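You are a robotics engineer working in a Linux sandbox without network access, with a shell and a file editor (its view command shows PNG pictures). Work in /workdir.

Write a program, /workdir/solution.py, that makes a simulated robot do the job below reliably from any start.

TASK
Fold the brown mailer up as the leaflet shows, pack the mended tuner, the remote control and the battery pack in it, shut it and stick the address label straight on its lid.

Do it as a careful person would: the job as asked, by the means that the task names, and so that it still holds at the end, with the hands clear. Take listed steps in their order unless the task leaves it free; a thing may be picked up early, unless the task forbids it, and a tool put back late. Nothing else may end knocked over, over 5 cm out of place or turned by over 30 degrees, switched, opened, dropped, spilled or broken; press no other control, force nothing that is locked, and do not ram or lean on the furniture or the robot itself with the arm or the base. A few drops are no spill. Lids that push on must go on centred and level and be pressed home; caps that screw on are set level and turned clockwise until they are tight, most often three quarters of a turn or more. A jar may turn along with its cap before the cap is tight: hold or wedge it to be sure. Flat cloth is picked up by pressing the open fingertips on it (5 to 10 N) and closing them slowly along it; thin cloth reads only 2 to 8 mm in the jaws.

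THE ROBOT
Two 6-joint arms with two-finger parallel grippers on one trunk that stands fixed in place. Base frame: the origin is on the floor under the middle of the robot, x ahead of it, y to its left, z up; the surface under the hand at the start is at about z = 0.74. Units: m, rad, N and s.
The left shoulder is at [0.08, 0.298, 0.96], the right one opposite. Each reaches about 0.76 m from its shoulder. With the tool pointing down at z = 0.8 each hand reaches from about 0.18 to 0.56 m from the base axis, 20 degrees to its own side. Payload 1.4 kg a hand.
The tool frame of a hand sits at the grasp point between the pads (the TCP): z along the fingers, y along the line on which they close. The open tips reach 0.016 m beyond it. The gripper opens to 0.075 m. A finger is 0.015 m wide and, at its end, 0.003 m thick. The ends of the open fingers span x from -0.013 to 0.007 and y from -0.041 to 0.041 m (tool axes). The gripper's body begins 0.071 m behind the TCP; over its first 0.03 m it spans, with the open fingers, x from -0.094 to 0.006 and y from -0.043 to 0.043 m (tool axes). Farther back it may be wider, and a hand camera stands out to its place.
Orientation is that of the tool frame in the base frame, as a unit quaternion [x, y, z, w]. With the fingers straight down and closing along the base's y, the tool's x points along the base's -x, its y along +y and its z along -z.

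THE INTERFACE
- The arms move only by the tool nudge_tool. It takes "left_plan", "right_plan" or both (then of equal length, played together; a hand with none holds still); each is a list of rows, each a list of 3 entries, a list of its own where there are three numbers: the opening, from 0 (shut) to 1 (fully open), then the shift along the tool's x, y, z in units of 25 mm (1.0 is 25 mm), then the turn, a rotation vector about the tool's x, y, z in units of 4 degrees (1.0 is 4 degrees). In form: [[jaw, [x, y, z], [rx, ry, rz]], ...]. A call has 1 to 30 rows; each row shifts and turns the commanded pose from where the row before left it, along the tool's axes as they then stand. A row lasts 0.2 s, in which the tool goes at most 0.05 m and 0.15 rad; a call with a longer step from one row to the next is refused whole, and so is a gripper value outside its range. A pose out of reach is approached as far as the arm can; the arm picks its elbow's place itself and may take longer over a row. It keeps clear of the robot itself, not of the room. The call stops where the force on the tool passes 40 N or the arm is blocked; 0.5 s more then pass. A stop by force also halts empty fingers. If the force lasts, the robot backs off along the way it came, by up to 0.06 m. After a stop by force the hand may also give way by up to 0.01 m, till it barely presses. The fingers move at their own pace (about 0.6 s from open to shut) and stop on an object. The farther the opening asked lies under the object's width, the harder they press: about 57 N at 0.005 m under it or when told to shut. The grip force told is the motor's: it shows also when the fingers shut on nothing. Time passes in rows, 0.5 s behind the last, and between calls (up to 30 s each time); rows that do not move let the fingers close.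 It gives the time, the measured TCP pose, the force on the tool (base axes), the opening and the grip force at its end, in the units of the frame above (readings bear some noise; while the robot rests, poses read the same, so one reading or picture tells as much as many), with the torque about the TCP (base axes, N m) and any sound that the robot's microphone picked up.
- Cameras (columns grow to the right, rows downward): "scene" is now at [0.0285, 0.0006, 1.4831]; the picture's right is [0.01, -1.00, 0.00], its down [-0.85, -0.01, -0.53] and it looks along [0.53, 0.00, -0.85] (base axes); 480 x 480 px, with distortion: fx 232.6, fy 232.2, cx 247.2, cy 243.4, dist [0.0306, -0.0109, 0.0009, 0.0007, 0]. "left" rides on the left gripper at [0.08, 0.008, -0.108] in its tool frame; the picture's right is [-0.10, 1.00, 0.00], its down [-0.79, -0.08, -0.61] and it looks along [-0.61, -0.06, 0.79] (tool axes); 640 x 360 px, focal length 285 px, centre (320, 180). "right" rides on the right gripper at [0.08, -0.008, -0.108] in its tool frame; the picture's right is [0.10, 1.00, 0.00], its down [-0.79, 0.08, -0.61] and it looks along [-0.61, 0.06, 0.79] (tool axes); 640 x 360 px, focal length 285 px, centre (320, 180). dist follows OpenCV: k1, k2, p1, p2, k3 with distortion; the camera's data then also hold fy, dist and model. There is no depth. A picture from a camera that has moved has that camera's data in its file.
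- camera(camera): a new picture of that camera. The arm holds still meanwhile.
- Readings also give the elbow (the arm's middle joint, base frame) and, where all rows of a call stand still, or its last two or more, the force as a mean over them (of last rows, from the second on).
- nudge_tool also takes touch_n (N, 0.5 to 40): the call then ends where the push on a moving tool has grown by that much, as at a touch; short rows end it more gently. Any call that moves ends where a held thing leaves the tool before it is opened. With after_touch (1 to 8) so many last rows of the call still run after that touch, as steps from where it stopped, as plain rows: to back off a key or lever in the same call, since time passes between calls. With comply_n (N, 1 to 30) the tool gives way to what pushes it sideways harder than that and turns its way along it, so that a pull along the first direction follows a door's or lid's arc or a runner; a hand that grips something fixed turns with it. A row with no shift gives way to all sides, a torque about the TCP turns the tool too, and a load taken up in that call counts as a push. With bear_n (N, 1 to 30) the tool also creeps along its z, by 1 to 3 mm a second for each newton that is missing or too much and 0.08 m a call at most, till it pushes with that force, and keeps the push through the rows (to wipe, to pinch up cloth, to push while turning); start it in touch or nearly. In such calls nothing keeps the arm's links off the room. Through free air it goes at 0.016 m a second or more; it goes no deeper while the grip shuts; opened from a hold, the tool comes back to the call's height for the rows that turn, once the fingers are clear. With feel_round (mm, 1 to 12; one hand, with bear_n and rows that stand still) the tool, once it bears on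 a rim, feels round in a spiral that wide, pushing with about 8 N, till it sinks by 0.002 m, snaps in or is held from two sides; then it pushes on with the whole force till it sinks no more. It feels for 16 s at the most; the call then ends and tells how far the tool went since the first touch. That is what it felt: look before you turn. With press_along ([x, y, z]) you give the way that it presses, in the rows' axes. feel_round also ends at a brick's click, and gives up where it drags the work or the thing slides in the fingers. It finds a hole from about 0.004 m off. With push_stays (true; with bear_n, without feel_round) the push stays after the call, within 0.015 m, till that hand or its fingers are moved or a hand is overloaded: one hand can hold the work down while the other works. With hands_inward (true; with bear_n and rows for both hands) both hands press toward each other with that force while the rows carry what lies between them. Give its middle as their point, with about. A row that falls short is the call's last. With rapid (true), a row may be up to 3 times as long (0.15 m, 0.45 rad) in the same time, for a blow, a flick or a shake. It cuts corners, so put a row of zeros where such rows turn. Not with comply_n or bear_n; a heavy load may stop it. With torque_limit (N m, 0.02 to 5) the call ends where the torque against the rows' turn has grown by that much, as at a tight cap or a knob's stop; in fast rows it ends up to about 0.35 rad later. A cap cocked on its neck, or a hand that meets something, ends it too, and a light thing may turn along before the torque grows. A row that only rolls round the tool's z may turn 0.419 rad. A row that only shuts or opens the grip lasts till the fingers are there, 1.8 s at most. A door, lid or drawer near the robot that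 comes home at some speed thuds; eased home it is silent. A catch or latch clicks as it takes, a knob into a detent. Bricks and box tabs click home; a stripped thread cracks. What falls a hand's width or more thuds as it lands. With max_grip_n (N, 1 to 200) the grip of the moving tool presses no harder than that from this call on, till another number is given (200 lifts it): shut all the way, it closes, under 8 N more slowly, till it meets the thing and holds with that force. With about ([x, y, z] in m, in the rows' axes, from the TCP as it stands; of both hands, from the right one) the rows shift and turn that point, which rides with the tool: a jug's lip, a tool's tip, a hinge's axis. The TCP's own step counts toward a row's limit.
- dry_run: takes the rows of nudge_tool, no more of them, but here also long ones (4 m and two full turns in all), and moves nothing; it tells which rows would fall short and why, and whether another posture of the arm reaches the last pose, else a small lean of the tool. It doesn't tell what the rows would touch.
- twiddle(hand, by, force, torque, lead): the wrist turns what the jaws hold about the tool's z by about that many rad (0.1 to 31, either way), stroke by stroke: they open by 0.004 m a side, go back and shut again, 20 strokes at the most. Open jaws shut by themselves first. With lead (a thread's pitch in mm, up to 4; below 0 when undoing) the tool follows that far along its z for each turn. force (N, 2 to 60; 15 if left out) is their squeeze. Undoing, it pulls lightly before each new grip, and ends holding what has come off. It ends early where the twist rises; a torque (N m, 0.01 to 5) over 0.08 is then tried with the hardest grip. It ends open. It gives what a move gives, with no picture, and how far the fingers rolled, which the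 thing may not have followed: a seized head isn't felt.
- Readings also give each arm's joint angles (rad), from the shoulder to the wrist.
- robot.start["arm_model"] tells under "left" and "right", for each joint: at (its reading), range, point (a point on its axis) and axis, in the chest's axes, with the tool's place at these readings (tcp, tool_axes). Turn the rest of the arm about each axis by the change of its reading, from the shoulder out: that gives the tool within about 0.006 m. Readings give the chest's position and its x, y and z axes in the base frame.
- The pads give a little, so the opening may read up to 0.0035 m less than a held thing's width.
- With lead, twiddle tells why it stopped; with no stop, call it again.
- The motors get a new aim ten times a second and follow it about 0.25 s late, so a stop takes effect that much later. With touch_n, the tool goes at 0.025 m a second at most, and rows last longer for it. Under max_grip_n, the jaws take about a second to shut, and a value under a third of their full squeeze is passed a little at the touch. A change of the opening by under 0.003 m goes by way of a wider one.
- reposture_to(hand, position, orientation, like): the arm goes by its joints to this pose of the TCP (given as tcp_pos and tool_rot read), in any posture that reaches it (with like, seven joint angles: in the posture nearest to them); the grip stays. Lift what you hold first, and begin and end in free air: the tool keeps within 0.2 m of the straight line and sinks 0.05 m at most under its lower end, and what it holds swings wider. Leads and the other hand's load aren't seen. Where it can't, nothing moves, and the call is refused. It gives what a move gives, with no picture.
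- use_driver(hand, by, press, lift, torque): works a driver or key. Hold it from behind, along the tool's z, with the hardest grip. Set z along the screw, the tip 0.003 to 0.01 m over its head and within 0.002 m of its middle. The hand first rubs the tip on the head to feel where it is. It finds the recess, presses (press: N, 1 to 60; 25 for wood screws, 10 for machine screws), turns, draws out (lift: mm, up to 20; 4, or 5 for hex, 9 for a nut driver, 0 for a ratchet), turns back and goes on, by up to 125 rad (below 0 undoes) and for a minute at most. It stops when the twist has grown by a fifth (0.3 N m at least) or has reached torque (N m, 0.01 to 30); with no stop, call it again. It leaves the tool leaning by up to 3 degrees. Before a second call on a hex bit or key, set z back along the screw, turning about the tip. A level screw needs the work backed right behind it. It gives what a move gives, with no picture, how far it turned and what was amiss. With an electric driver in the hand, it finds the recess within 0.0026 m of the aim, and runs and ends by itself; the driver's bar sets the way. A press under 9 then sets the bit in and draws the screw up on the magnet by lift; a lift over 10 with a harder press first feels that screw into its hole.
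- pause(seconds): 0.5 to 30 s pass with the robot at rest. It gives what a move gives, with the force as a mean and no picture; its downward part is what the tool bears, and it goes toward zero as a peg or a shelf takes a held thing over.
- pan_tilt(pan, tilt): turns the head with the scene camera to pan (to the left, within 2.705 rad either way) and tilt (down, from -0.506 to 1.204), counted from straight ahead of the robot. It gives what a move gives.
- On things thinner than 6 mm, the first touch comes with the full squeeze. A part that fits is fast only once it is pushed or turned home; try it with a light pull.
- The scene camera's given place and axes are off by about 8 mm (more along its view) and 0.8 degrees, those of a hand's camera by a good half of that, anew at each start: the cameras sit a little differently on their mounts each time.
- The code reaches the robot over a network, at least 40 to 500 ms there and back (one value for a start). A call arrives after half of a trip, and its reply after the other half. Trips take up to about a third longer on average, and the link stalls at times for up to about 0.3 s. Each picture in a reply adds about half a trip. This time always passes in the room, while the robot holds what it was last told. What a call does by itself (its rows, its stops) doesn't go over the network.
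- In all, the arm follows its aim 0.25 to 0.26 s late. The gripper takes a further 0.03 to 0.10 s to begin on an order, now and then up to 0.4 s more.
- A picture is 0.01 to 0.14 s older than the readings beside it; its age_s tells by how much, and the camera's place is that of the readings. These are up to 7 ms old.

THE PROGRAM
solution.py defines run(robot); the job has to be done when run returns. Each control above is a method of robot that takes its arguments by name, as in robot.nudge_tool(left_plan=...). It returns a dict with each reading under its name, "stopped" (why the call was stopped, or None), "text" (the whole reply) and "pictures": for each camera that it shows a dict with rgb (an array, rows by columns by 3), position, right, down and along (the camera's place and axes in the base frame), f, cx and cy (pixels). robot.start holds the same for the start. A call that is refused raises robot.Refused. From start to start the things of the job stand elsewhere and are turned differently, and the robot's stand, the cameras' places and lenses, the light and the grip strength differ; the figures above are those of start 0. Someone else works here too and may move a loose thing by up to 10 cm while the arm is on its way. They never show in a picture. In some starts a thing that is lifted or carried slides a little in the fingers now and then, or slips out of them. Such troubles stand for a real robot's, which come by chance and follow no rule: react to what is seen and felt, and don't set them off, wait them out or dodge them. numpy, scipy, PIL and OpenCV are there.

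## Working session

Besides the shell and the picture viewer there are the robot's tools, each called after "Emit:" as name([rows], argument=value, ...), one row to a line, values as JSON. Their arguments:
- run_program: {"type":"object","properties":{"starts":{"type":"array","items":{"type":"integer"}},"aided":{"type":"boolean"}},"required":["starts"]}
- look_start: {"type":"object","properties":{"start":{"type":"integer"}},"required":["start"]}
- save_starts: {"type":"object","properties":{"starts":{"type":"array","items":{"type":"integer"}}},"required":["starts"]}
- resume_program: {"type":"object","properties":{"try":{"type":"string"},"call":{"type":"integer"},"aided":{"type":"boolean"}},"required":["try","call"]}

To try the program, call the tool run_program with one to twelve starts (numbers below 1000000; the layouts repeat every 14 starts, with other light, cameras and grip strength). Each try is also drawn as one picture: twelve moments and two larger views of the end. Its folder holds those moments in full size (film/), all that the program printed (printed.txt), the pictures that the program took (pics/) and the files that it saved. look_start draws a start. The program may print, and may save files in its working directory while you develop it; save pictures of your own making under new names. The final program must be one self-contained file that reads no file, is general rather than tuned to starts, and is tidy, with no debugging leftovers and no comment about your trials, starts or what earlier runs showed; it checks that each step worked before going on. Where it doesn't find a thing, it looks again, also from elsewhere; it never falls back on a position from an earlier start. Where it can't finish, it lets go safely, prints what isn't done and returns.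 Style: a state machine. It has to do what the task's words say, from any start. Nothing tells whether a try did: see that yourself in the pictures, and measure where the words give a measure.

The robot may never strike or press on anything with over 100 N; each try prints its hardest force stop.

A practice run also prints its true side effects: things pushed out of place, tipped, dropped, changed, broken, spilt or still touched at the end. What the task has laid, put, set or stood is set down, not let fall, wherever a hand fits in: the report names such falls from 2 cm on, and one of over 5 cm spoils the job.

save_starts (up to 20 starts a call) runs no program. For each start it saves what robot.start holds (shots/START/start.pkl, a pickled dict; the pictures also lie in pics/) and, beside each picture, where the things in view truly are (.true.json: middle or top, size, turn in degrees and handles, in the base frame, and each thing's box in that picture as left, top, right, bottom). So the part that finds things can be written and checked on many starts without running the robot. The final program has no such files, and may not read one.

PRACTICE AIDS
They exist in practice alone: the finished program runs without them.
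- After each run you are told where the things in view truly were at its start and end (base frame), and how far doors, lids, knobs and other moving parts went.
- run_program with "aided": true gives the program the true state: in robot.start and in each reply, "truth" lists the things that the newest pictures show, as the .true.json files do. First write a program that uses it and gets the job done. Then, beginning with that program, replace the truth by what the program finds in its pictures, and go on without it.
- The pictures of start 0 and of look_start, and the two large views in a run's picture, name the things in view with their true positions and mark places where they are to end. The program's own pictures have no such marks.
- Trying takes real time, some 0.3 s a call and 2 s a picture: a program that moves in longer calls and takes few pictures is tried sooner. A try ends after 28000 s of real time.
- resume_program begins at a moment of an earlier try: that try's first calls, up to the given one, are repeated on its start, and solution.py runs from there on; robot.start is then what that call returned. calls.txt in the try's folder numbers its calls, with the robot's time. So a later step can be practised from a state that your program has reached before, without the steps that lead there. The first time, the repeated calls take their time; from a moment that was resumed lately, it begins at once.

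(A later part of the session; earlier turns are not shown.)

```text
truly, parts that move: brown mailer left wall top turns from 90 (shut) to 0 (open) degrees: 0 at the start, -0.2 to 99.4 on the way, 89.1 at the end; brown mailer left outer wall turns from 90 (shut) to 0 (open) degrees: 0 at the start, 0 to 90.4 on the way, 89.6 at the end; brown mailer left inner wall turns from 90 (shut) to 0 (open) degrees: 0 at the start, -0.3 to 110.9 on the way, 90.2 at the end; brown mailer front wall turns from 90 (shut) to 0 (open) degrees: 0 at the start, 0 to 92.1 on the way, 84.4 at the end; brown mailer left back ear turns from 90 (shut) to 0 (open) degrees: 0 at the start, -5.3 to 172 on the way, 89.6 at the end; brown mailer right front ear turns from 90 (shut) to 0 (open) degrees: -0 at the start, -0 to 172 on the way, 89.6 at the end; brown mailer left front ear turns from 90 (shut) to 0 (open) degrees: -0 at the start, -0 to 172 on the way, 89.7 at the end; brown mailer back wall turns from 90 (shut) to 0 (open) degrees: -0 at the start, -0 to 94.1 on the way, 90.8 at the end
The mailer is folded, packed, shut and labelled.

start 155: the program ran to its end; ended at 1282 s after 749 calls; force stops 0; side effects: none; picture: runs/128_start155/film.png
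truly, at the start (base frame, m): brown mailer middle [0.36, 0.023, 0.741], turned -110.0 degrees; mended tuner middle [0.29, 0.265, 0.749], turned -13.0 degrees; brown mailer inside top [0.364, 0.022, 0.743], turned -110.0 degrees; remote control middle [0.441, 0.327, 0.748], turned -100.0 degrees; battery pack middle [0.659, 0.235, 0.748], turned 19.0 degrees; address label middle [0.321, -0.304, 0.815], turned -121.0 degrees; brown mailer left front ear middle [0.312, 0.179, 0.741], turned to -0.0 degrees (shut 90.0, open 0.0); brown mailer right outer wall middle [0.312, -0.108, 0.741], turned to 0.0 degrees (shut 90.0, open 0.0); brown mailer right front ear middle [0.222, -0.063, 0.741], turned to -0.0 degrees (shut 90.0, open 0.0); brown mailer right wall top middle [0.298, -0.145, 0.741], turned to 0.0 degrees (shut 90.0, open 0.0); brown mailer front wall middle [0.267, 0.058, 0.741], turned to 0.0 degrees (shut 90.0, open 0.0); brown mailer left outer wall middle [0.409, 0.154, 0.741], turned to -0.0 degrees (shut 90.0, open 0.0); brown mailer right inner wall middle [0.284, -0.182, 0.741], turned to 0.0 degrees (shut 90.0, open 0.0); brown mailer left wall top middle [0.423, 0.192, 0.741], turned to 0.0 degrees (shut 90.0, open 0.0); brown mailer left inner wall middle [0.437, 0.229, 0.741], turned to 0.0 degrees (shut 90.0, open 0.0); brown mailer right back ear middle [0.408, -0.132, 0.741], turned to 0.0 degrees (shut 90.0, open 0.0)
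truly, at the end (base frame, m): address label middle [0.456, -0.083, 0.814], turned -71.0 degrees; label feeder middle [0.333, -0.318, 0.777], turned -113.0 degrees; folded grey t-shirt middle [0.458, 0.561, 0.769], turned -89.0 degrees; folded grey t-shirt middle [0.475, 0.566, 0.749], turned -91.0 degrees; brown mailer right front ear middle [0.452, -0.165, 0.779], turned to 89.9 degrees (shut 90.0, open 0.0); brown mailer right wall top middle [0.488, -0.152, 0.815], turned to 87.8 degrees (shut 90.0, open 0.0); brown mailer right outer wall middle [0.49, -0.155, 0.778], turned to 89.6 degrees (shut 90.0, open 0.0); brown mailer right inner wall middle [0.487, -0.148, 0.779], turned to 91.6 degrees (shut 90.0, open 0.0); brown mailer right lid wing middle [0.485, -0.138, 0.785], turned to 102.9 degrees (shut 90.0, open 0.0); brown mailer front wall middle [0.391, -0.08, 0.778], turned to 84.3 degrees (shut 90.0, open 0.0); brown mailer tuck flap middle [0.397, -0.078, 0.777], turned to 88.3 degrees (shut 90.0, open 0.0); green t-shirt middle [0.628, -0.406, 0.763], its own corners (two of the hem, then the upper outer ends) [[0.696, -0.346, 0.746], [0.612, -0.427, 0.742], [0.585, -0.241, 0.741], [0.75, -0.314, 0.742]], the middle of its top edge [0.644, -0.27, 0.748], 21% lying open
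truly, parts that move: brown mailer left front ear turns from 90 (shut) to 0 (open) degrees: -0 at the start, -0 to 172 on the way, 89.8 at the end; brown mailer right outer wall turns from 90 (shut) to 0 (open) degrees: 0 at the start, 0 to 90.4 on the way, 89.6 at the end; brown mailer right front ear turns from 90 (shut) to 0 (open) degrees: -0 at the start, -0 to 172 on the way, 89.9 at the end; brown mailer right wall top turns from 90 (shut) to 0 (open) degrees: 0 at the start, -9.2 to 90.9 on the way, 87.8 at the end; brown mailer front wall turns from 90 (shut) to 0 (open) degrees: 0 at the start, 0 to 92.1 on the way, 84.3 at the end; brown mailer left outer wall turns from 90 (shut) to 0 (open) degrees: -0 at the start, -0 to 90.5 on the way, 89.6 at the end; brown mailer right inner wall turns from 90 (shut) to 0 (open) degrees: 0 at the start, -4.1 to 111.6 on the way, 91.6 at the end; brown mailer left wall top turns from 90 (shut) to 0 (open) degrees: 0 at the start, 0 to 91.3 on the way, 87.7 at the end
The mailer is folded, packed, shut and labelled.

start 156: the program ran to its end; ended at 1061 s after 722 calls; force stops 0; side effects: none; picture: runs/128_start156/film.png
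truly, at the start (base frame, m): brown mailer middle [0.424, -0.03, 0.741], turned -92.0 degrees; mended tuner middle [0.594, 0.285, 0.749], turned -173.0 degrees; brown mailer inside top [0.428, -0.03, 0.743], turned -92.0 degrees; remote control middle [0.351, 0.251, 0.748], turned -22.0 degrees; battery pack middle [0.74, 0.183, 0.748], turned 116.0 degrees; address label middle [0.368, -0.364, 0.815], turned -98.0 degrees; brown mailer left inner wall middle [0.431, 0.189, 0.741], turned to 0.0 degrees (shut 90.0, open 0.0); label feeder middle [0.401, -0.368, 0.777], turned -98.0 degrees; brown mailer left wall top middle [0.43, 0.15, 0.741], turned to 0.0 degrees (shut 90.0, open 0.0); brown mailer left outer wall middle [0.429, 0.11, 0.741], turned to 0.0 degrees (shut 90.0, open 0.0); brown mailer left front ear middle [0.329, 0.102, 0.741], turned to -0.0 degrees (shut 90.0, open 0.0); brown mailer left back ear middle [0.528, 0.096, 0.741], turned to 0.0 degrees (shut 90.0, open 0.0); brown mailer right inner wall middle [0.418, -0.249, 0.741], turned to 0.0 degrees (shut 90.0, open 0.0); brown mailer front wall middle [0.324, -0.027, 0.741], turned to 0.0 degrees (shut 90.0, open 0.0); brown mailer right wall top middle [0.419, -0.21, 0.741], turned to 0.0 degrees (shut 90.0, open 0.0); brown mailer right front ear middle [0.321, -0.156, 0.741], turned to -0.0 degrees (shut 90.0, open 0.0)
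truly, at the end (base frame, m): address label middle [0.458, -0.082, 0.814], turned -70.0 degrees; label feeder middle [0.401, -0.368, 0.777], turned -98.0 degrees; folded grey t-shirt middle [0.509, 0.511, 0.769], turned -89.0 degrees; folded grey t-shirt middle [0.526, 0.516, 0.749], turned -91.0 degrees; brown mailer right front ear middle [0.449, -0.169, 0.779], turned to 89.7 degrees (shut 90.0, open 0.0); brown mailer right wall top middle [0.486, -0.155, 0.815], turned to 86.3 degrees (shut 90.0, open 0.0); brown mailer right outer wall middle [0.487, -0.158, 0.778], turned to 89.6 degrees (shut 90.0, open 0.0); brown mailer right inner wall middle [0.484, -0.152, 0.779], turned to 93.1 degrees (shut 90.0, open 0.0); brown mailer right lid wing middle [0.483, -0.141, 0.785], turned to 103.0 degrees (shut 90.0, open 0.0); brown mailer front wall middle [0.387, -0.086, 0.778], turned to 84.3 degrees (shut 90.0, open 0.0); brown mailer tuck flap middle [0.393, -0.083, 0.777], turned to 86.9 degrees (shut 90.0, open 0.0); brown mailer lid middle [0.452, -0.061, 0.812], turned to 92.5 degrees (shut 90.0, open 0.0)
truly, parts that move: brown mailer left inner wall turns from 90 (shut) to 0 (open) degrees: 0 at the start, -0.1 to 127.9 on the way, 91.4 at the end; brown mailer left wall top turns from 90 (shut) to 0 (open) degrees: 0 at the start, -0.7 to 91 on the way, 87.8 at the end; brown mailer left outer wall turns from 90 (shut) to 0 (open) degrees: 0 at the start, 0 to 90.5 on the way, 89.6 at the end; brown mailer left front ear turns from 90 (shut) to 0 (open) degrees: -0 at the start, -0 to 172 on the way, 89.8 at the end; brown mailer left back ear turns from 90 (shut) to 0 (open) degrees: 0 at the start, -6 to 168.9 on the way, 89.6 at the end; brown mailer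 right inner wall turns from 90 (shut) to 0 (open) degrees: 0 at the start, -0.2 to 112 on the way, 93.1 at the end; brown mailer front wall turns from 90 (shut) to 0 (open) degrees: 0 at the start, 0 to 92.1 on the way, 84.3 at the end; brown mailer right wall top turns from 90 (shut) to 0 (open) degrees: 0 at the start, -0.2 to 91.7 on the way, 86.3 at the end
The mailer is folded, packed, shut and labelled.

start 157: the program ran to its end; ended at 560 s after 306 calls; force stops 0; side effects: none; picture: runs/128_start157/film.png
truly, at the start (base frame, m): brown mailer middle [0.349, -0.102, 0.742], turned -105.0 degrees; mended tuner middle [0.548, 0.152, 0.749], turned 28.0 degrees; brown mailer inside top [0.353, -0.103, 0.743], turned -105.0 degrees; remote control middle [0.367, 0.258, 0.748], turned -90.0 degrees; battery pack middle [0.278, 0.143, 0.748], turned 127.0 degrees; address label middle [0.328, -0.455, 0.815], turned -108.0 degrees; folded grey t-shirt middle [0.409, 0.461, 0.769], turned -89.0 degrees; folded grey t-shirt middle [0.426, 0.466, 0.749], turned -91.0 degrees; brown mailer front wall middle [0.252, -0.077, 0.742], turned to -0.0 degrees (shut 90.0, open 0.0); brown mailer right outer wall middle [0.314, -0.237, 0.742], turned to -0.0 degrees (shut 90.0, open 0.0); brown mailer right front ear middle [0.221, -0.201, 0.742], turned to -0.0 degrees (shut 90.0, open 0.0); brown mailer back wall middle [0.447, -0.128, 0.742], turned to 0.0 degrees (shut 90.0, open 0.0); brown mailer right wall top middle [0.304, -0.276, 0.742], turned to 0.0 degrees (shut 90.0, open 0.0); brown mailer right back ear middle [0.412, -0.252, 0.742], turned to -0.0 degrees (shut 90.0, open 0.0); brown mailer left front ear middle [0.286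, 0.048, 0.742], turned to 0.0 degrees (shut 90.0, open 0.0); brown mailer left outer wall middle [0.385, 0.033, 0.742], turned to 0.0 degrees (shut 90.0, open 0.0)
truly, at the end (base frame, m): brown mailer middle [0.349, -0.05, 0.742], turned -90.0 degrees; mended tuner middle [0.521, 0.258, 0.749], turned -5.0 degrees; brown mailer inside top [0.353, -0.05, 0.743], turned -90.0 degrees; remote control middle [0.367, 0.258, 0.748], turned -90.0 degrees; battery pack middle [0.633, 0.313, 0.748], turned -135.0 degrees; address label middle [0.328, -0.455, 0.815], turned -108.0 degrees; label feeder middle [0.36, -0.465, 0.777], turned -108.0 degrees; folded grey t-shirt middle [0.409, 0.461, 0.769], turned -89.0 degrees; folded grey t-shirt middle [0.426, 0.466, 0.749], turned -91.0 degrees; brown mailer right inner wall middle [0.348, -0.269, 0.742], turned to -0.0 degrees (shut 90.0, open 0.0); brown mailer right wall top middle [0.348, -0.23, 0.742], turned to 0.0 degrees (shut 90.0, open 0.0); brown mailer right outer wall middle [0.348, -0.19, 0.742], turned to -0.0 degrees (shut 90.0, open 0.0); brown mailer right front ear middle [0.249, -0.178, 0.742], turned to 0.0 degrees (shut 90.0, open 0.0); brown mailer left inner wall middle [0.35, 0.169, 0.742], turned to -0.0 degrees (shut 90.0, open 0.0); brown mailer right back ear middle [0.448, -0.179, 0.742], turned to 0.1 degrees (shut 90.0, open 0.0); green t-shirt middle [0.578, -0.506, 0.763], its own corners (two of the hem, then the upper outer ends) [[0.646, -0.447, 0.746], [0.562, -0.527, 0.742], [0.541, -0.334, 0.741], [0.7, -0.414, 0.741]], the middle of its top edge [0.594, -0.371, 0.748], 21% lying open
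truly, parts that move: brown mailer front wall turns from 90 (shut) to 0 (open) degrees: -0 at the start, -0 to -0 on the way, -0 at the end; brown mailer right outer wall turns from 90 (shut) to 0 (open) degrees: -0 at the start, -0 to 0.1 on the way, -0 at the end; brown mailer right front ear turns from 90 (shut) to 0 (open) degrees: -0 at the start, -0 to -0 on the way, 0 at the end; brown mailer back wall turns from 90 (shut) to 0 (open) degrees: 0 at the start, 0 to 0 on the way, -0 at the end; brown mailer right wall top turns from 90 (shut) to 0 (open) degrees: 0 at the start, 0 to 0.1 on the way, 0 at the end; brown mailer right back ear turns from 90 (shut) to 0 (open) degrees: -0 at the start, -0 to 0.1 on the way, 0.1 at the end; brown mailer left front ear turns from 90 (shut) to 0 (open) degrees: 0 at the start, 0 to 0 on the way, 0 at the end; brown mailer left outer wall turns from 90 (shut) to 0 (open) degrees: 0 at the start, 0 to 0 on the way, -0 at the end
take_wing: the wing is not between the fingers
take_wing: the wing is not between the fingers
take_wing: the wing is not between the fingers
take_wing: the wing is not between the fingers
take_wing: the wing is not between the fingers
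Not done: the mailer is not folded up; the mended tuner is not packed; the battery pack is not packed; the remote control is not packed; the lid is not shut; the address label is not stuck straight on the lid

start 158: the program ran to its end; ended at 1038 s after 705 calls; force stops 0; side effects: none; picture: runs/128_start158/film.png
truly, at the start (base frame, m): brown mailer middle [0.383, -0.06, 0.741], turned -77.0 degrees; mended tuner middle [0.509, 0.192, 0.749], turned -37.0 degrees; brown mailer inside top [0.387, -0.059, 0.743], turned -77.0 degrees; remote control middle [0.311, 0.248, 0.748], turned -95.0 degrees; battery pack middle [0.654, 0.279, 0.748], turned 46.0 degrees; address label middle [0.33, -0.402, 0.815], turned -108.0 degrees; brown mailer front wall middle [0.286, -0.083, 0.741], turned to 0.0 degrees (shut 90.0, open 0.0); brown mailer right front ear middle [0.316, -0.208, 0.741], turned to -0.0 degrees (shut 90.0, open 0.0); brown mailer right outer wall middle [0.415, -0.197, 0.741], turned to -0.0 degrees (shut 90.0, open 0.0); brown mailer right wall top middle [0.424, -0.235, 0.741], turned to 0.0 degrees (shut 90.0, open 0.0); folded grey t-shirt middle [0.409, 0.511, 0.769], turned -89.0 degrees; brown mailer left front ear middle [0.257, 0.043, 0.741], turned to -0.0 degrees (shut 90.0, open 0.0); brown mailer back wall middle [0.481, -0.037, 0.741], turned to 0.0 degrees (shut 90.0, open 0.0); brown mailer right inner wall middle [0.433, -0.274, 0.741], turned to 0.0 degrees (shut 90.0, open 0.0); folded grey t-shirt middle [0.426, 0.516, 0.749], turned -91.0 degrees; brown mailer right back ear middle [0.509, -0.163, 0.741], turned to 0.0 degrees (shut 90.0, open 0.0)
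truly, at the end (base frame, m): address label middle [0.461, -0.076, 0.814], turned -72.0 degrees; label feeder middle [0.361, -0.412, 0.777], turned -108.0 degrees; folded grey t-shirt middle [0.409, 0.511, 0.769], turned -89.0 degrees; folded grey t-shirt middle [0.426, 0.516, 0.749], turned -91.0 degrees; brown mailer right front ear middle [0.453, -0.162, 0.779], turned to 89.6 degrees (shut 90.0, open 0.0); green t-shirt middle [0.578, -0.456, 0.763], its own corners (two of the hem, then the upper outer ends) [[0.646, -0.397, 0.746], [0.562, -0.477, 0.742], [0.535, -0.291, 0.741], [0.7, -0.364, 0.742]], the middle of its top edge [0.594, -0.321, 0.748], 21% lying open; brown mailer right wall top middle [0.49, -0.15, 0.815], turned to 86.8 degrees (shut 90.0, open 0.0); brown mailer right outer wall middle [0.491, -0.153, 0.778], turned to 89.6 degrees (shut 90.0, open 0.0); brown mailer right inner wall middle [0.488, -0.146, 0.779], turned to 92.6 degrees (shut 90.0, open 0.0); brown mailer right lid wing middle [0.486, -0.136, 0.785], turned to 103.0 degrees (shut 90.0, open 0.0); brown mailer front wall middle [0.394, -0.076, 0.778], turned to 84.3 degrees (shut 90.0, open 0.0); brown mailer tuck flap middle [0.4, -0.074, 0.777], turned to 88.1 degrees (shut 90.0, open 0.0)
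truly, parts that move: brown mailer front wall turns from 90 (shut) to 0 (open) degrees: 0 at the start, 0 to 91.9 on the way, 84.3 at the end; brown mailer right front ear turns from 90 (shut) to 0 (open) degrees: -0 at the start, -0 to 172 on the way, 89.6 at the end; brown mailer right outer wall turns from 90 (shut) to 0 (open) degrees: -0 at the start, -0.1 to 90.4 on the way, 89.6 at the end; brown mailer right wall top turns from 90 (shut) to 0 (open) degrees: 0 at the start, -0.1 to 91.3 on the way, 86.8 at the end; brown mailer left front ear turns from 90 (shut) to 0 (open) degrees: -0 at the start, -0 to 172 on the way, 89.7 at the end; brown mailer back wall turns from 90 (shut) to 0 (open) degrees: 0 at the start, 0 to 91.1 on the way, 90.7 at the end; brown mailer right inner wall turns from 90 (shut) to 0 (open) degrees: 0 at the start, -0.3 to 111.2 on the way, 92.6 at the end; brown mailer right back ear turns from 90 (shut) to 0 (open) degrees: 0 at the start, -4.9 to 169.4 on the way, 89.6 at the end
The mailer is folded, packed, shut and labelled.

start 159: the program ran to its end; ended at 981 s after 690 calls; force stops 1, the hardest at 40 N; side effects: none; picture: runs/128_start159/film.png
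truly, at the start (base frame, m): brown mailer middle [0.38, 0.066, 0.742], turned -75.0 degrees; mended tuner middle [0.548, 0.339, 0.749], turned -13.0 degrees; brown mailer inside top [0.384, 0.067, 0.743], turned -75.0 degrees; remote control middle [0.345, 0.345, 0.748], turned -88.0 degrees; battery pack middle [0.688, 0.307, 0.748], turned -116.0 degrees; address label middle [0.344, -0.385, 0.815], turned -93.0 degrees; label feeder middle [0.377, -0.387, 0.777], turned -93.0 degrees; brown mailer left inner wall middle [0.323, 0.277, 0.742], turned to -0.0 degrees (shut 90.0, open 0.0); brown mailer left wall top middle [0.334, 0.239, 0.742], turned to -0.0 degrees (shut 90.0, open 0.0); brown mailer left outer wall middle [0.344, 0.201, 0.742], turned to 0.1 degrees (shut 90.0, open 0.0); brown mailer left front ear middle [0.251, 0.164, 0.741], turned to -0.0 degrees (shut 90.0, open 0.0); brown mailer left back ear middle [0.443, 0.216, 0.742], turned to 0.0 degrees (shut 90.0, open 0.0); brown mailer front wall middle [0.283, 0.039, 0.741], turned to 0.0 degrees (shut 90.0, open 0.0); brown mailer left lid wing middle [0.542, 0.233, 0.741], turned to 0.0 degrees (shut 90.0, open 0.0); brown mailer back wall middle [0.477, 0.092, 0.742], turned to -0.0 degrees (shut 90.0, open 0.0); brown mailer right inner wall middle [0.437, -0.146, 0.742], turned to -0.0 degrees (shut 90.0, open 0.0)
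truly, at the end (base frame, m): address label middle [0.452, -0.08, 0.814], turned -73.0 degrees; label feeder middle [0.377, -0.387, 0.777], turned -93.0 degrees; folded grey t-shirt middle [0.458, 0.561, 0.769], turned -89.0 degrees; folded grey t-shirt middle [0.475, 0.566, 0.749], turned -91.0 degrees; brown mailer right front ear middle [0.441, -0.164, 0.779], turned to 89.5 degrees (shut 90.0, open 0.0); brown mailer right wall top middle [0.478, -0.152, 0.815], turned to 86.8 degrees (shut 90.0, open 0.0); brown mailer right outer wall middle [0.479, -0.155, 0.778], turned to 89.6 degrees (shut 90.0, open 0.0); brown mailer right inner wall middle [0.477, -0.149, 0.779], turned to 92.6 degrees (shut 90.0, open 0.0); brown mailer right lid wing middle [0.477, -0.138, 0.785], turned to 103.0 degrees (shut 90.0, open 0.0); brown mailer front wall middle [0.384, -0.077, 0.778], turned to 84.4 degrees (shut 90.0, open 0.0); brown mailer tuck flap middle [0.39, -0.075, 0.777], turned to 86.8 degrees (shut 90.0, open 0.0); green t-shirt middle [0.628, -0.406, 0.763], its own corners (two of the hem, then the upper outer ends) [[0.696, -0.346, 0.746], [0.612, -0.427, 0.742], [0.584, -0.24, 0.741], [0.75, -0.314, 0.741]], the middle of its top edge [0.644, -0.271, 0.749], 21% lying open
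truly, parts that move: brown mailer left inner wall turns from 90 (shut) to 0 (open) degrees: -0 at the start, -0.3 to 110.8 on the way, 89.5 at the end; brown mailer left wall top turns from 90 (shut) to 0 (open) degrees: -0 at the start, -0.2 to 99.3 on the way, 89.8 at the end; brown mailer left outer wall turns from 90 (shut) to 0 (open) degrees: 0.1 at the start, -0.1 to 90.4 on the way, 89.6 at the end; brown mailer left front ear turns from 90 (shut) to 0 (open) degrees: -0 at the start, -0 to 172 on the way, 89.6 at the end; brown mailer left back ear turns from 90 (shut) to 0 (open) degrees: 0 at the start, -5.7 to 171.8 on the way, 89.6 at the end; brown mailer front wall turns from 90 (shut) to 0 (open) degrees: 0 at the start, 0 to 92.1 on the way, 84.4 at the end; brown mailer left lid wing turns from 90 (shut) to 0 (open) degrees: 0 at the start, -22.4 to 136.5 on the way, 89.2 at the end; brown mailer back wall turns from 90 (shut) to 0 (open) degrees: -0 at the start, -0 to 91.1 on the way, 89.5 at the end
The mailer is folded, packed, shut and labelled.

start 161: the program ran to its end; ended at 1185 s after 718 calls; force stops 0; side effects: none; picture: runs/128_start161/film.png
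truly, at the start (base frame, m): brown mailer middle [0.339, -0.079, 0.741], turned -87.0 degrees; mended tuner middle [0.462, 0.175, 0.749], turned 24.0 degrees; brown mailer inside top [0.343, -0.079, 0.743], turned -87.0 degrees; remote control middle [0.224, 0.223, 0.748], turned -91.0 degrees; battery pack middle [0.563, 0.225, 0.748], turned -43.0 degrees; address label middle [0.284, -0.462, 0.815], turned -100.0 degrees; folded grey t-shirt middle [0.359, 0.461, 0.769], turned -89.0 degrees; folded grey t-shirt middle [0.376, 0.466, 0.749], turned -91.0 degrees; brown mailer right outer wall middle [0.345, -0.219, 0.741], turned to -0.0 degrees (shut 90.0, open 0.0); brown mailer right front ear middle [0.245, -0.212, 0.741], turned to -0.0 degrees (shut 90.0, open 0.0); brown mailer front wall middle [0.238, -0.084, 0.741], turned to 0.0 degrees (shut 90.0, open 0.0); brown mailer right wall top middle [0.347, -0.259, 0.741], turned to 0.0 degrees (shut 90.0, open 0.0); brown mailer right back ear middle [0.443, -0.203, 0.741], turned to 0.0 degrees (shut 90.0, open 0.0); brown mailer right inner wall middle [0.348, -0.298, 0.741], turned to 0.0 degrees (shut 90.0, open 0.0); brown mailer back wall middle [0.439, -0.075, 0.741], turned to 0.0 degrees (shut 90.0, open 0.0); white button middle [0.287, 0.689, 0.755], turned -90.0 degrees
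truly, at the end (base frame, m): address label middle [0.455, -0.082, 0.814], turned -72.0 degrees; label feeder middle [0.317, -0.468, 0.777], turned -100.0 degrees; folded grey t-shirt middle [0.357, 0.464, 0.769], turned -87.0 degrees; folded grey t-shirt middle [0.376, 0.468, 0.749], turned -91.0 degrees; green t-shirt middle [0.528, -0.506, 0.763], its own corners (two of the hem, then the upper outer ends) [[0.596, -0.447, 0.746], [0.512, -0.527, 0.742], [0.485, -0.341, 0.741], [0.65, -0.414, 0.742]], the middle of its top edge [0.544, -0.371, 0.748], 21% lying open; brown mailer right front ear middle [0.448, -0.165, 0.779], turned to 89.5 degrees (shut 90.0, open 0.0); black socket collar middle [0.34, 0.705, 0.753], turned -90.0 degrees; brown mailer right wall top middle [0.484, -0.153, 0.815], turned to 87.8 degrees (shut 90.0, open 0.0); brown mailer right outer wall middle [0.485, -0.156, 0.778], turned to 89.6 degrees (shut 90.0, open 0.0); brown mailer right inner wall middle [0.483, -0.149, 0.779], turned to 91.6 degrees (shut 90.0, open 0.0); brown mailer right lid wing middle [0.481, -0.139, 0.785], turned to 103.0 degrees (shut 90.0, open 0.0); red socket collar middle [0.34, 0.751, 0.753], turned -90.0 degrees; brown mailer front wall middle [0.389, -0.079, 0.778], turned to 84.5 degrees (shut 90.0, open 0.0); display block middle [0.457, 0.71, 0.755], turned -90.0 degrees; brown mailer tuck flap middle [0.395, -0.077, 0.777], turned to 88.0 degrees (shut 90.0, open 0.0); parts board middle [0.375, 0.755, 0.75], turned -90.0 degrees
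truly, parts that move: brown mailer right outer wall turns from 90 (shut) to 0 (open) degrees: -0 at the start, -0.1 to 90.4 on the way, 89.6 at the end; brown mailer right front ear turns from 90 (shut) to 0 (open) degrees: -0 at the start, -0 to 172 on the way, 89.5 at the end; brown mailer front wall turns from 90 (shut) to 0 (open) degrees: 0 at the start, 0 to 92.1 on the way, 84.5 at the end; brown mailer right wall top turns from 90 (shut) to 0 (open) degrees: 0 at the start, -0.3 to 92.1 on the way, 87.8 at the end; brown mailer right back ear turns from 90 (shut) to 0 (open) degrees: 0 at the start, -5.7 to 170.5 on the way, 89.6 at the end; brown mailer right inner wall turns from 90 (shut) to 0 (open) degrees: 0 at the start, -0.5 to 112.1 on the way, 91.6 at the end; brown mailer back wall turns from 90 (shut) to 0 (open) degrees: 0 at the start, 0 to 91.1 on the way, 90.6 at the end; brown mailer left inner wall turns from 90 (shut) to 0 (open) degrees: 0 at the start, 0 to 112 on the way, 89.3 at the end
The mailer is folded, packed, shut and labelled.

start 162: the program ran to its end; ended at 1157 s after 737 calls; force stops 0; side effects: none; picture: runs/128_start162/film.png
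truly, at the start (base frame, m): brown mailer middle [0.266, -0.03, 0.741], turned -121.0 degrees; mended tuner middle [0.439, 0.241, 0.749], turned -176.0 degrees; brown mailer inside top [0.269, -0.032, 0.743], turned -121.0 degrees; remote control middle [0.244, 0.238, 0.748], turned -72.0 degrees; battery pack middle [0.496, 0.155, 0.748], turned 26.0 degrees; address label middle [0.265, -0.473, 0.815], turned -90.0 degrees; folded grey t-shirt middle [0.358, 0.461, 0.769], turned -89.0 degrees; folded grey t-shirt middle [0.375, 0.466, 0.749], turned -91.0 degrees; brown mailer right back ear middle [0.285, -0.191, 0.741], turned to 0.0 degrees (shut 90.0, open 0.0); brown mailer back wall middle [0.352, -0.081, 0.741], turned to -0.0 degrees (shut 90.0, open 0.0); brown mailer right outer wall middle [0.194, -0.15, 0.741], turned to -0.0 degrees (shut 90.0, open 0.0); brown mailer right lid wing middle [0.376, -0.235, 0.741], turned to 0.0 degrees (shut 90.0, open 0.0); brown mailer lid middle [0.437, -0.132, 0.741], turned to -0.0 degrees (shut 90.0, open 0.0); white button middle [0.287, 0.689, 0.755], turned -90.0 degrees; brown mailer right inner wall middle [0.154, -0.218, 0.741], turned to 0.0 degrees (shut 90.0, open 0.0); black socket collar middle [0.34, 0.705, 0.753], turned -90.0 degrees
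truly, at the end (base frame, m): address label middle [0.463, -0.082, 0.814], turned -74.0 degrees; label feeder middle [0.298, -0.473, 0.777], turned -90.0 degrees; folded grey t-shirt middle [0.357, 0.466, 0.769], turned -87.0 degrees; folded grey t-shirt middle [0.376, 0.468, 0.749], turned -91.0 degrees; green t-shirt middle [0.528, -0.506, 0.763], its own corners (two of the hem, then the upper outer ends) [[0.596, -0.446, 0.746], [0.512, -0.527, 0.742], [0.485, -0.341, 0.741], [0.65, -0.414, 0.742]], the middle of its top edge [0.544, -0.371, 0.748], 21% lying open; brown mailer right front ear middle [0.446, -0.162, 0.779], turned to 89.6 degrees (shut 90.0, open 0.0); brown mailer right wall top middle [0.483, -0.152, 0.815], turned to 85.7 degrees (shut 90.0, open 0.0); brown mailer right outer wall middle [0.484, -0.155, 0.778], turned to 89.6 degrees (shut 90.0, open 0.0); brown mailer right inner wall middle [0.482, -0.148, 0.779], turned to 93.7 degrees (shut 90.0, open 0.0); brown mailer right lid wing middle [0.481, -0.137, 0.785], turned to 103.0 degrees (shut 90.0, open 0.0); brown mailer front wall middle [0.39, -0.074, 0.778], turned to 84.3 degrees (shut 90.0, open 0.0); display block middle [0.457, 0.71, 0.755], turned -90.0 degrees; brown mailer tuck flap middle [0.397, -0.073, 0.777], turned to 87.5 degrees (shut 90.0, open 0.0); parts board middle [0.375, 0.755, 0.75], turned -90.0 degrees
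truly, parts that move: brown mailer right back ear turns from 90 (shut) to 0 (open) degrees: 0 at the start, -6.2 to 171.1 on the way, 89.6 at the end; brown mailer back wall turns from 90 (shut) to 0 (open) degrees: -0 at the start, -0.1 to 91.3 on the way, 90.2 at the end; brown mailer right outer wall turns from 90 (shut) to 0 (open) degrees: -0 at the start, -0 to 90.4 on the way, 89.6 at the end; brown mailer right lid wing turns from 90 (shut) to 0 (open) degrees: 0 at the start, -9.1 to 172 on the way, 103 at the end; brown mailer lid turns from 90 (shut) to 0 (open) degrees: -0 at the start, -31.1 to 91.9 on the way, 91.9 at the end; brown mailer right inner wall turns from 90 (shut) to 0 (open) degrees: 0 at the start, -0.5 to 110 on the way, 93.7 at the end; brown mailer left inner wall turns from 90 (shut) to 0 (open) degrees: 0 at the start, 0 to 116 on the way, 91.3 at the end; brown mailer right wall top turns from 90 (shut) to 0 (open) degrees: 0 at the start, -0.3 to 91 on the way, 85.7 at the end
The mailer is folded, packed, shut and labelled.

start 163: the program ran to its end; ended at 1365 s after 829 calls; force stops 0; side effects: none; picture: runs/128_start163/film.png
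truly, at the start (base frame, m): brown mailer middle [0.355, 0.123, 0.741], turned -97.0 degrees; mended tuner middle [0.639, 0.32, 0.749], turned -2.0 degrees; brown mailer inside top [0.359, 0.123, 0.743], turned -97.0 degrees; remote control middle [0.324, 0.42, 0.748], turned -74.0 degrees; battery pack middle [0.601, 0.416, 0.748], turned -97.0 degrees; address label middle [0.317, -0.223, 0.815], turned -112.0 degrees; brown mailer right front ear middle [0.24, 0.008, 0.741], turned to -0.0 degrees (shut 90.0, open 0.0); brown mailer left front ear middle [0.273, 0.264, 0.741], turned to -0.0 degrees (shut 90.0, open 0.0); brown mailer right outer wall middle [0.337, -0.016, 0.741], turned to 0.0 degrees (shut 90.0, open 0.0); brown mailer right wall top middle [0.332, -0.055, 0.741], turned to 0.0 degrees (shut 90.0, open 0.0); brown mailer left wall top middle [0.378, 0.302, 0.741], turned to 0.0 degrees (shut 90.0, open 0.0); brown mailer left inner wall middle [0.383, 0.341, 0.741], turned to 0.0 degrees (shut 90.0, open 0.0); brown mailer left outer wall middle [0.373, 0.262, 0.741], turned to -0.0 degrees (shut 90.0, open 0.0); brown mailer front wall middle [0.255, 0.136, 0.741], turned to 0.0 degrees (shut 90.0, open 0.0); brown mailer right inner wall middle [0.327, -0.094, 0.741], turned to 0.0 degrees (shut 90.0, open 0.0); brown mailer right back ear middle [0.437, -0.017, 0.741], turned to 0.0 degrees (shut 90.0, open 0.0)
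truly, at the end (base frame, m): address label middle [0.457, -0.028, 0.814], turned -69.0 degrees; label feeder middle [0.347, -0.236, 0.777], turned -112.0 degrees; folded grey t-shirt middle [0.459, 0.661, 0.769], turned -89.0 degrees; folded grey t-shirt middle [0.476, 0.666, 0.749], turned -91.0 degrees; brown mailer left wall top middle [0.418, 0.086, 0.815], turned to 90.3 degrees (shut 90.0, open 0.0); brown mailer right front ear middle [0.452, -0.115, 0.779], turned to 89.5 degrees (shut 90.0, open 0.0); brown mailer left outer wall middle [0.417, 0.089, 0.778], turned to 89.6 degrees (shut 90.0, open 0.0); brown mailer right wall top middle [0.488, -0.101, 0.815], turned to 86.4 degrees (shut 90.0, open 0.0); green t-shirt middle [0.628, -0.306, 0.763], its own corners (two of the hem, then the upper outer ends) [[0.696, -0.247, 0.746], [0.612, -0.327, 0.742], [0.585, -0.141, 0.741], [0.75, -0.214, 0.742]], the middle of its top edge [0.644, -0.171, 0.748], 21% lying open; brown mailer right outer wall middle [0.49, -0.104, 0.778], turned to 89.6 degrees (shut 90.0, open 0.0); brown mailer right inner wall middle [0.487, -0.098, 0.779], turned to 93.0 degrees (shut 90.0, open 0.0)
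truly, parts that move: brown mailer right front ear turns from 90 (shut) to 0 (open) degrees: -0 at the start, -0 to 172 on the way, 89.5 at the end; brown mailer left front ear turns from 90 (shut) to 0 (open) degrees: -0 at the start, -0 to 172 on the way, 89.6 at the end; brown mailer right outer wall turns from 90 (shut) to 0 (open) degrees: 0 at the start, -0.1 to 90.4 on the way, 89.6 at the end; brown mailer right wall top turns from 90 (shut) to 0 (open) degrees: 0 at the start, -1.4 to 93 on the way, 86.4 at the end; brown mailer left wall top turns from 90 (shut) to 0 (open) degrees: 0 at the start, 0 to 99 on the way, 90.3 at the end; brown mailer left inner wall turns from 90 (shut) to 0 (open) degrees: 0 at the start, -0.5 to 102.8 on the way, 89.1 at the end; brown mailer left outer wall turns from 90 (shut) to 0 (open) degrees: -0 at the start, -0.1 to 90.4 on the way, 89.6 at the end; brown mailer front wall turns from 90 (shut) to 0 (open) degrees: 0 at the start, -1.5 to 92.1 on the way, 84.5 at the end
square_front_wall: the ears do not hold the walls up
The mailer is folded, packed, shut and labelled.

start 174: the program ran to its end; ended at 1130 s after 841 calls; force stops 0; side effects: none; picture: runs/128_start174/film.png
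truly, at the start (base frame, m): brown mailer middle [0.298, 0.047, 0.741], turned -74.0 degrees; mended tuner middle [0.492, 0.353, 0.749], turned -19.0 degrees; brown mailer inside top [0.302, 0.049, 0.743], turned -74.0 degrees; remote control middle [0.335, 0.376, 0.748], turned -68.0 degrees; battery pack middle [0.642, 0.268, 0.748], turned 142.0 degrees; address label middle [0.338, -0.325, 0.815], turned -104.0 degrees; brown mailer front wall middle [0.201, 0.02, 0.741], turned to 0.0 degrees (shut 90.0, open 0.0); brown mailer right front ear middle [0.238, -0.104, 0.741], turned to -0.0 degrees (shut 90.0, open 0.0); brown mailer right outer wall middle [0.336, -0.087, 0.741], turned to -0.0 degrees (shut 90.0, open 0.0); brown mailer back wall middle [0.395, 0.075, 0.741], turned to -0.0 degrees (shut 90.0, open 0.0); brown mailer right wall top middle [0.347, -0.125, 0.741], turned to 0.0 degrees (shut 90.0, open 0.0); brown mailer left front ear middle [0.167, 0.144, 0.741], turned to -0.0 degrees (shut 90.0, open 0.0); brown mailer right back ear middle [0.429, -0.049, 0.741], turned to 0.0 degrees (shut 90.0, open 0.0); brown mailer left outer wall middle [0.259, 0.182, 0.741], turned to 0.0 degrees (shut 90.0, open 0.0); brown mailer left wall top middle [0.248, 0.22, 0.741], turned to 0.0 degrees (shut 90.0, open 0.0); brown mailer left inner wall middle [0.237, 0.258, 0.741], turned to 0.0 degrees (shut 90.0, open 0.0)
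truly, at the end (base frame, m): brown mailer middle [0.419, 0.036, 0.741], turned -43.0 degrees; mended tuner middle [0.41, 0.432, 0.749], turned -20.0 degrees; brown mailer inside top [0.422, 0.039, 0.743], turned -43.0 degrees; remote control middle [0.601, 0.436, 0.748], turned -76.0 degrees; battery pack middle [0.639, 0.545, 0.748], turned 110.0 degrees; address label middle [0.338, -0.325, 0.815], turned -104.0 degrees; label feeder middle [0.37, -0.333, 0.777], turned -104.0 degrees; brown mailer left lid wing middle [0.379, 0.169, 0.877], turned to 2.1 degrees (shut 90.0, open 0.0); folded grey t-shirt middle [0.409, 0.611, 0.769], turned -89.0 degrees; folded grey t-shirt middle [0.426, 0.616, 0.749], turned -91.0 degrees; brown mailer left wall top middle [0.345, 0.104, 0.815], turned to 88.7 degrees (shut 90.0, open 0.0); brown mailer tuck flap middle [0.471, 0.093, 0.972], turned to 0.1 degrees (shut 90.0, open 0.0); green t-shirt middle [0.578, -0.356, 0.763], its own corners (two of the hem, then the upper outer ends) [[0.646, -0.297, 0.746], [0.562, -0.377, 0.742], [0.535, -0.191, 0.741], [0.7, -0.264, 0.742]], the middle of its top edge [0.594, -0.221, 0.748], 21% lying open; brown mailer left outer wall middle [0.343, 0.106, 0.778], turned to 89.6 degrees (shut 90.0, open 0.0); brown mailer left inner wall middle [0.348, 0.101, 0.779], turned to 90.8 degrees (shut 90.0, open 0.0); brown mailer lid middle [0.468, 0.089, 0.877], turned to 0.1 degrees (shut 90.0, open 0.0)
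truly, parts that move: brown mailer front wall turns from 90 (shut) to 0 (open) degrees: 0 at the start, -3.9 to 91.6 on the way, 84.6 at the end; brown mailer right front ear turns from 90 (shut) to 0 (open) degrees: -0 at the start, -0 to 172 on the way, 89.5 at the end; brown mailer right outer wall turns from 90 (shut) to 0 (open) degrees: -0 at the start, -0.2 to 90.6 on the way, 89.6 at the end; brown mailer back wall turns from 90 (shut) to 0 (open) degrees: -0 at the start, -0 to 89.5 on the way, 86.7 at the end; brown mailer right wall top turns from 90 (shut) to 0 (open) degrees: 0 at the start, -0.3 to 90.7 on the way, 87.7 at the end; brown mailer left front ear turns from 90 (shut) to 0 (open) degrees: -0 at the start, -0 to 172 on the way, 89.5 at the end; brown mailer right back ear turns from 90 (shut) to 0 (open) degrees: 0 at the start, -5.6 to 171.1 on the way, 89.5 at the end; brown mailer left outer wall turns from 90 (shut) to 0 (open) degrees: 0 at the start, -0.1 to 90.3 on the way, 89.6 at the end
pack: it gets no further
pack: it gets no further
pack: it gets no further
pack: it gets no further
pack: it gets no further
Not done: the mended tuner is not packed; the battery pack is not packed; the remote control is not packed; the lid is not shut; the address label is not stuck straight on the lid
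```

```bash
cd /workdir && sed -n 1,110p src/g_walls.py; cat cp.py; cat runs/128_start157/calls.txt | sed -n '100,200p' | tr '\n' ';' | cut -c1-2500
```

```text
# ---------------------------------------------------------------- the back and front walls

ONE_CARD = (0.0014, 0.0045)  # what the jaws read on one layer of card
SET_WALL = 54  # a wall that rests steeper than this has been bent far over
WALL_SWING = ((15, 32, -22), (30, 28, -15), (50, 22, -5), (70, 10, 14), (86, 0, 30))  # back wall, wing and slant of the fingers


def holds(arm, widths):
    return widths[0] < arm.width < widths[1]


class Walls(Bench):
    wall_is_set = False

    def side_is_up(self, arm):
        return self.folds["outer", arm.side] > 20

    @property
    def front_wall_grip(self):
        """Where along the front wall the left hand takes it, and the fingers' pitch."""
        return (0.07, 15) if self.side_is_up(self.left) else (0.04, 38)

    def by_wing(self, arm, back, lid, wing, slant, jaw=0.0, push=(0, 0, 0), out=0.0, u=0.192):
        """A pinch on the hand's own wing of the lid, the fingers slanting toward the wall."""
        s, out = arm.side, out - 0.014
        pose = self.on(("wing", s), {"back": back, "lid": lid, ("wing", s): wing},
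                       (u + out * sind(slant), s * (0.135 + out * cosd(slant)), CARD / 2), ori(-s * (90 + slant), 90, -s * 90), jaw)
        return pose.but(push=self.box.R @ vec(*push))

    def at_wing_edge(self, tilt, deg, along=0.0, down=0.0, beyond=0.0, above=0.0):
        """The left hand's outer finger against the edge of its wing, bent by deg, pushing along the card."""
        ray, normal = vec(0, cosd(deg), sind(deg)), vec(0, -sind(deg), cosd(deg))
        push = crease_moment(deg, 0.114) / 0.065 * normal * (along > 0) - along * ray - down * Z
        return {self.left: self.at(vec(0.208, 0.092, 0.002 + above) + (0.065 + beyond) * ray, rot(X, -tilt) @ ori(0, 18), JAW_MAX, push, 1)}

    def on_flat_lid(self):
        return self.at((0.195, -0.025, 0.005), ori(45, 33))

    def square_blank(self):
        self.drag(self.flat_place, 0.05, 0.11, 0.004)
        return "bend_wing"

    def bend_wing(self):
        """The right hand holds the lid down. The left one lifts the wing's edge by friction, till a fingertip fits under it."""
        left, right = self.both
        edge = self.at_wing_edge
        self.move({right: self.on_flat_lid().but(0.05 * Z), **edge(10, 0, beyond=0.01, above=0.06)}, speed=0.2)
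        self.locate(LEFT_WING)
        self.hold_down(right, self.on_flat_lid(), 14)
        for force in (8, 9, 7, 8, 10, 6) * 2:
            if self.folds[LEFT_WING] > 4:
                break
            self.move(edge(10, 0, beyond=0.008, above=0.025), edge(10, 0, beyond=0.006, above=0.01))
            self.move(edge(10, 0, beyond=0.006), speed=0.02)
            self.move(*[edge(10, 0, along, down) for along, down in ((1, 0), (1, 7), (2, 0), (2, 7), (force - 1, 5), (force, 2))], speed=0.04)
            self.move(edge(10, 15, force), edge(8, 34, force))
            slipped = (left.goal.p - left.now.p) @ self.box.R[:, 1] > 0.015
            self.move(edge(10, 16, 3.0), edge(10, 16, beyond=0.012))
            if slipped:
                self.locate(LEFT_WING)
            else:
                self.folds[LEFT_WING] = 6
        require(self.folds[LEFT_WING] > 4, "the wing's edge could not be lifted from the table")
        if self.folds[LEFT_WING] < 27:
            self.move(edge(22, 0, beyond=0.005, above=0.012))
            self.move(edge(22, 0, beyond=0.002), speed=0.02)
            self.move(edge(22, 0, 2, beyond=-0.002), edge(22, 12, 4, beyond=-0.003, above=-0.008), speed=0.04, rest=0)
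            self.move(edge(20, 35, 3, above=-0.012), edge(15, 62, 1, above=-0.02), speed=0.07)
            self.catch_up([left])
            self.move(edge(15, 30, beyond=0.015))
            self.folds[LEFT_WING] = 27
        return "take_wing"

    def take_wing(self):
        left, right = self.both
        self.move({left: self.by_wing(left, 0, 0, 35, -25, 0.04, out=0.05)}, speed=0.2)
        self.locate(LEFT_WING)
        require(self.folds[LEFT_WING] > 15, "the wing does not stay bent")
        bent = max(35, self.folds[LEFT_WING])
        self.move({left: self.by_wing(left, 0, 0, bent, -25, 0.04, out=0.045).but(-0.015 * Z)})
        self.move({left: self.by_wing(left, 0, 0, bent, -25, 0.03, out=0.02).but(-0.003 * Z)},
                  {left: self.by_wing(left, 0, 0, bent, -25, 0.012).but(0.002 * Z)}, speed=0.05)
        self.move({left: self.by_wing(left, 0, 0, 35, -25)}, speed=0.03, rest=6, max_grip_n=25)
        require(holds(left, ONE_CARD), "the wing is not between the fingers")
        self.folds[LEFT_WING] = 33
        self.let_up(right)
        return "raise_back_wall"

    def retake_wing(self):
        """A hand takes its wing where the half-raised back wall holds it in the air."""
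        self.wall_is_set = self.folds["back"] > SET_WALL

        def pinch(hand, jaw=0.0, out=0.0):
            back, lid = self.folds["back"], self.folds["lid"]
            slant = 21 if self.wall_is_set else np.interp(back + lid, *np.transpose(WALL_SWING)[::2])
            return self.by_wing(hand, back, lid, max(self.folds["wing", hand.side], 44 - 0.8 * (back + lid), -5), slant, jaw, out=out)

        def shortfall(hand):
            return max(hand.falls_short(pinch(hand, out=out)) for out in (0.0, 0.05))

        def round_wing(jaw, out=0.0):
            return {arm: pinch(arm, jaw, out)}

        if not self.wall_is_set:
            self.drag(Frame(self.flat_place.o + 0.02 * X, 0), 0.0, 0.11, 0.004)
        elif self.box.o[0] > self.near_place.o[0] + 0.01 and shortfall(self.right) > 0.003:
            self.draw_by_floor()
        arm = self.right if self.wall_is_set and shortfall(self.right) < shortfall(self.left) + 0.008 else self.left
"""cp.py RUNDIR:call[,call] ... : the pictures taken by these calls"""
import sys,glob,os,cv2,numpy as np
from lib import save,grid
ims=[]
for a in sys.argv[1:]:
    run,cs=a.split(':')
    calls=[int(l.split()[0]) for l in open(f'runs/{run}/calls.txt') if l.split()[-1]=='camera']
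    P=[f for f in glob.glob(f'runs/{run}/pics/*.png') if not os.path.basename(f).startswith('000')]
    P.sort(key=lambda f:int(os.path.basename(f).split('_')[0]))
    for c in cs.split(','):
        f=P[calls.index(int(c))]; im=cv2.imread(f)[...,::-1]
        im=cv2.resize(im[130:265,120:360],None,fx=8/3,fy=8/3,interpolation=cv2.INTER_CUBIC) if 'scene' in f else im[::-1,::-1]
        im=np.clip(255*(im/255.)**0.7,0,255).astype(np.uint8).copy(); cv2.putText(im,f'{run[4:]} {c}',(5,20),0,0.7,(255,0,0),2); ims.append(im)
save(grid(ims,2))
100 184.9 s nudge_tool;101 186.1 s pause;102 186.4 s camera;103 186.8 s camera;104 187.2 s camera;105 189.1 s nudge_tool;106 190.8 s nudge_tool;107 193.0 s nudge_tool;108 194.8 s nudge_tool;109 196.6 s nudge_tool;110 198.4 s nudge_tool;111 200.2 s nudge_tool;112 202.0 s nudge_tool;113 203.2 s nudge_tool;114 204.7 s nudge_tool;115 207.4 s nudge_tool;116 208.7 s pause;117 208.9 s camera;118 209.3 s camera;119 209.7 s camera;120 211.5 s nudge_tool;121 213.5 s nudge_tool;122 215.7 s nudge_tool;123 216.7 s reposture_to;124 217.8 s reposture_to;125 219.5 s nudge_tool;126 223.1 s nudge_tool;127 228.8 s nudge_tool;128 230.5 s nudge_tool;129 234.3 s nudge_tool;130 239.9 s nudge_tool;131 241.1 s pause;132 241.4 s camera;133 241.8 s camera;134 242.2 s camera;135 247.5 s nudge_tool;136 248.8 s pause;137 249.1 s camera;138 249.5 s camera;139 249.8 s camera;140 254.1 s camera;141 254.5 s camera;142 254.9 s camera;143 261.0 s nudge_tool;144 264.8 s nudge_tool;145 266.1 s pause;146 266.3 s camera;147 266.7 s camera;148 267.1 s camera;149 269.2 s nudge_tool;150 271.0 s nudge_tool;151 273.2 s nudge_tool;152 275.0 s nudge_tool;153 276.8 s nudge_tool;154 278.4 s nudge_tool;155 280.1 s nudge_tool;156 281.6 s nudge_tool;157 282.7 s nudge_tool;158 284.1 s nudge_tool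;159 286.9 s nudge_tool;160 288.2 s pause;161 288.4 s camera;162 288.8 s camera;163 289.2 s camera;164 291.1 s nudge_tool;165 293.1 s nudge_tool;166 295.3 s nudge_tool;167 296.2 s reposture_to;168 297.3 s reposture_to;169 299.0 s nudge_tool;170 302.6 s nudge_tool;171 308.2 s nudge_tool;172 310.0 s nudge_tool;173 313.8 s nudge_tool;174 319.4 s nudge_tool;175 320.7 s pause;176 320.9 s camera;177 321.3 s camera;178 321.7 s camera;179 326.9 s nudge_tool;180 328.2 s pause;181 328.4 s camera;182 328.8 s camera;183 329.2 s camera;184 333.1 s camera;185 333.5 s camera;186 333.9 s camera;187 340.2 s nudge_tool;188 344.1 s nudge_tool;189 345.3 s pause;190 345.6 s camera;191 346.0 s camera;192 346.4 s camera;193 348.3 s nudge_tool;194 350.1 s nudge_tool;195 352.3 s nudge_tool;196 354.1 s nudge_tool;197 356.0 s nudge_tool;198 357.6 s nudge_tool;199 359.4 s nudge_tool;200 360.9 s nudge_tool;
```

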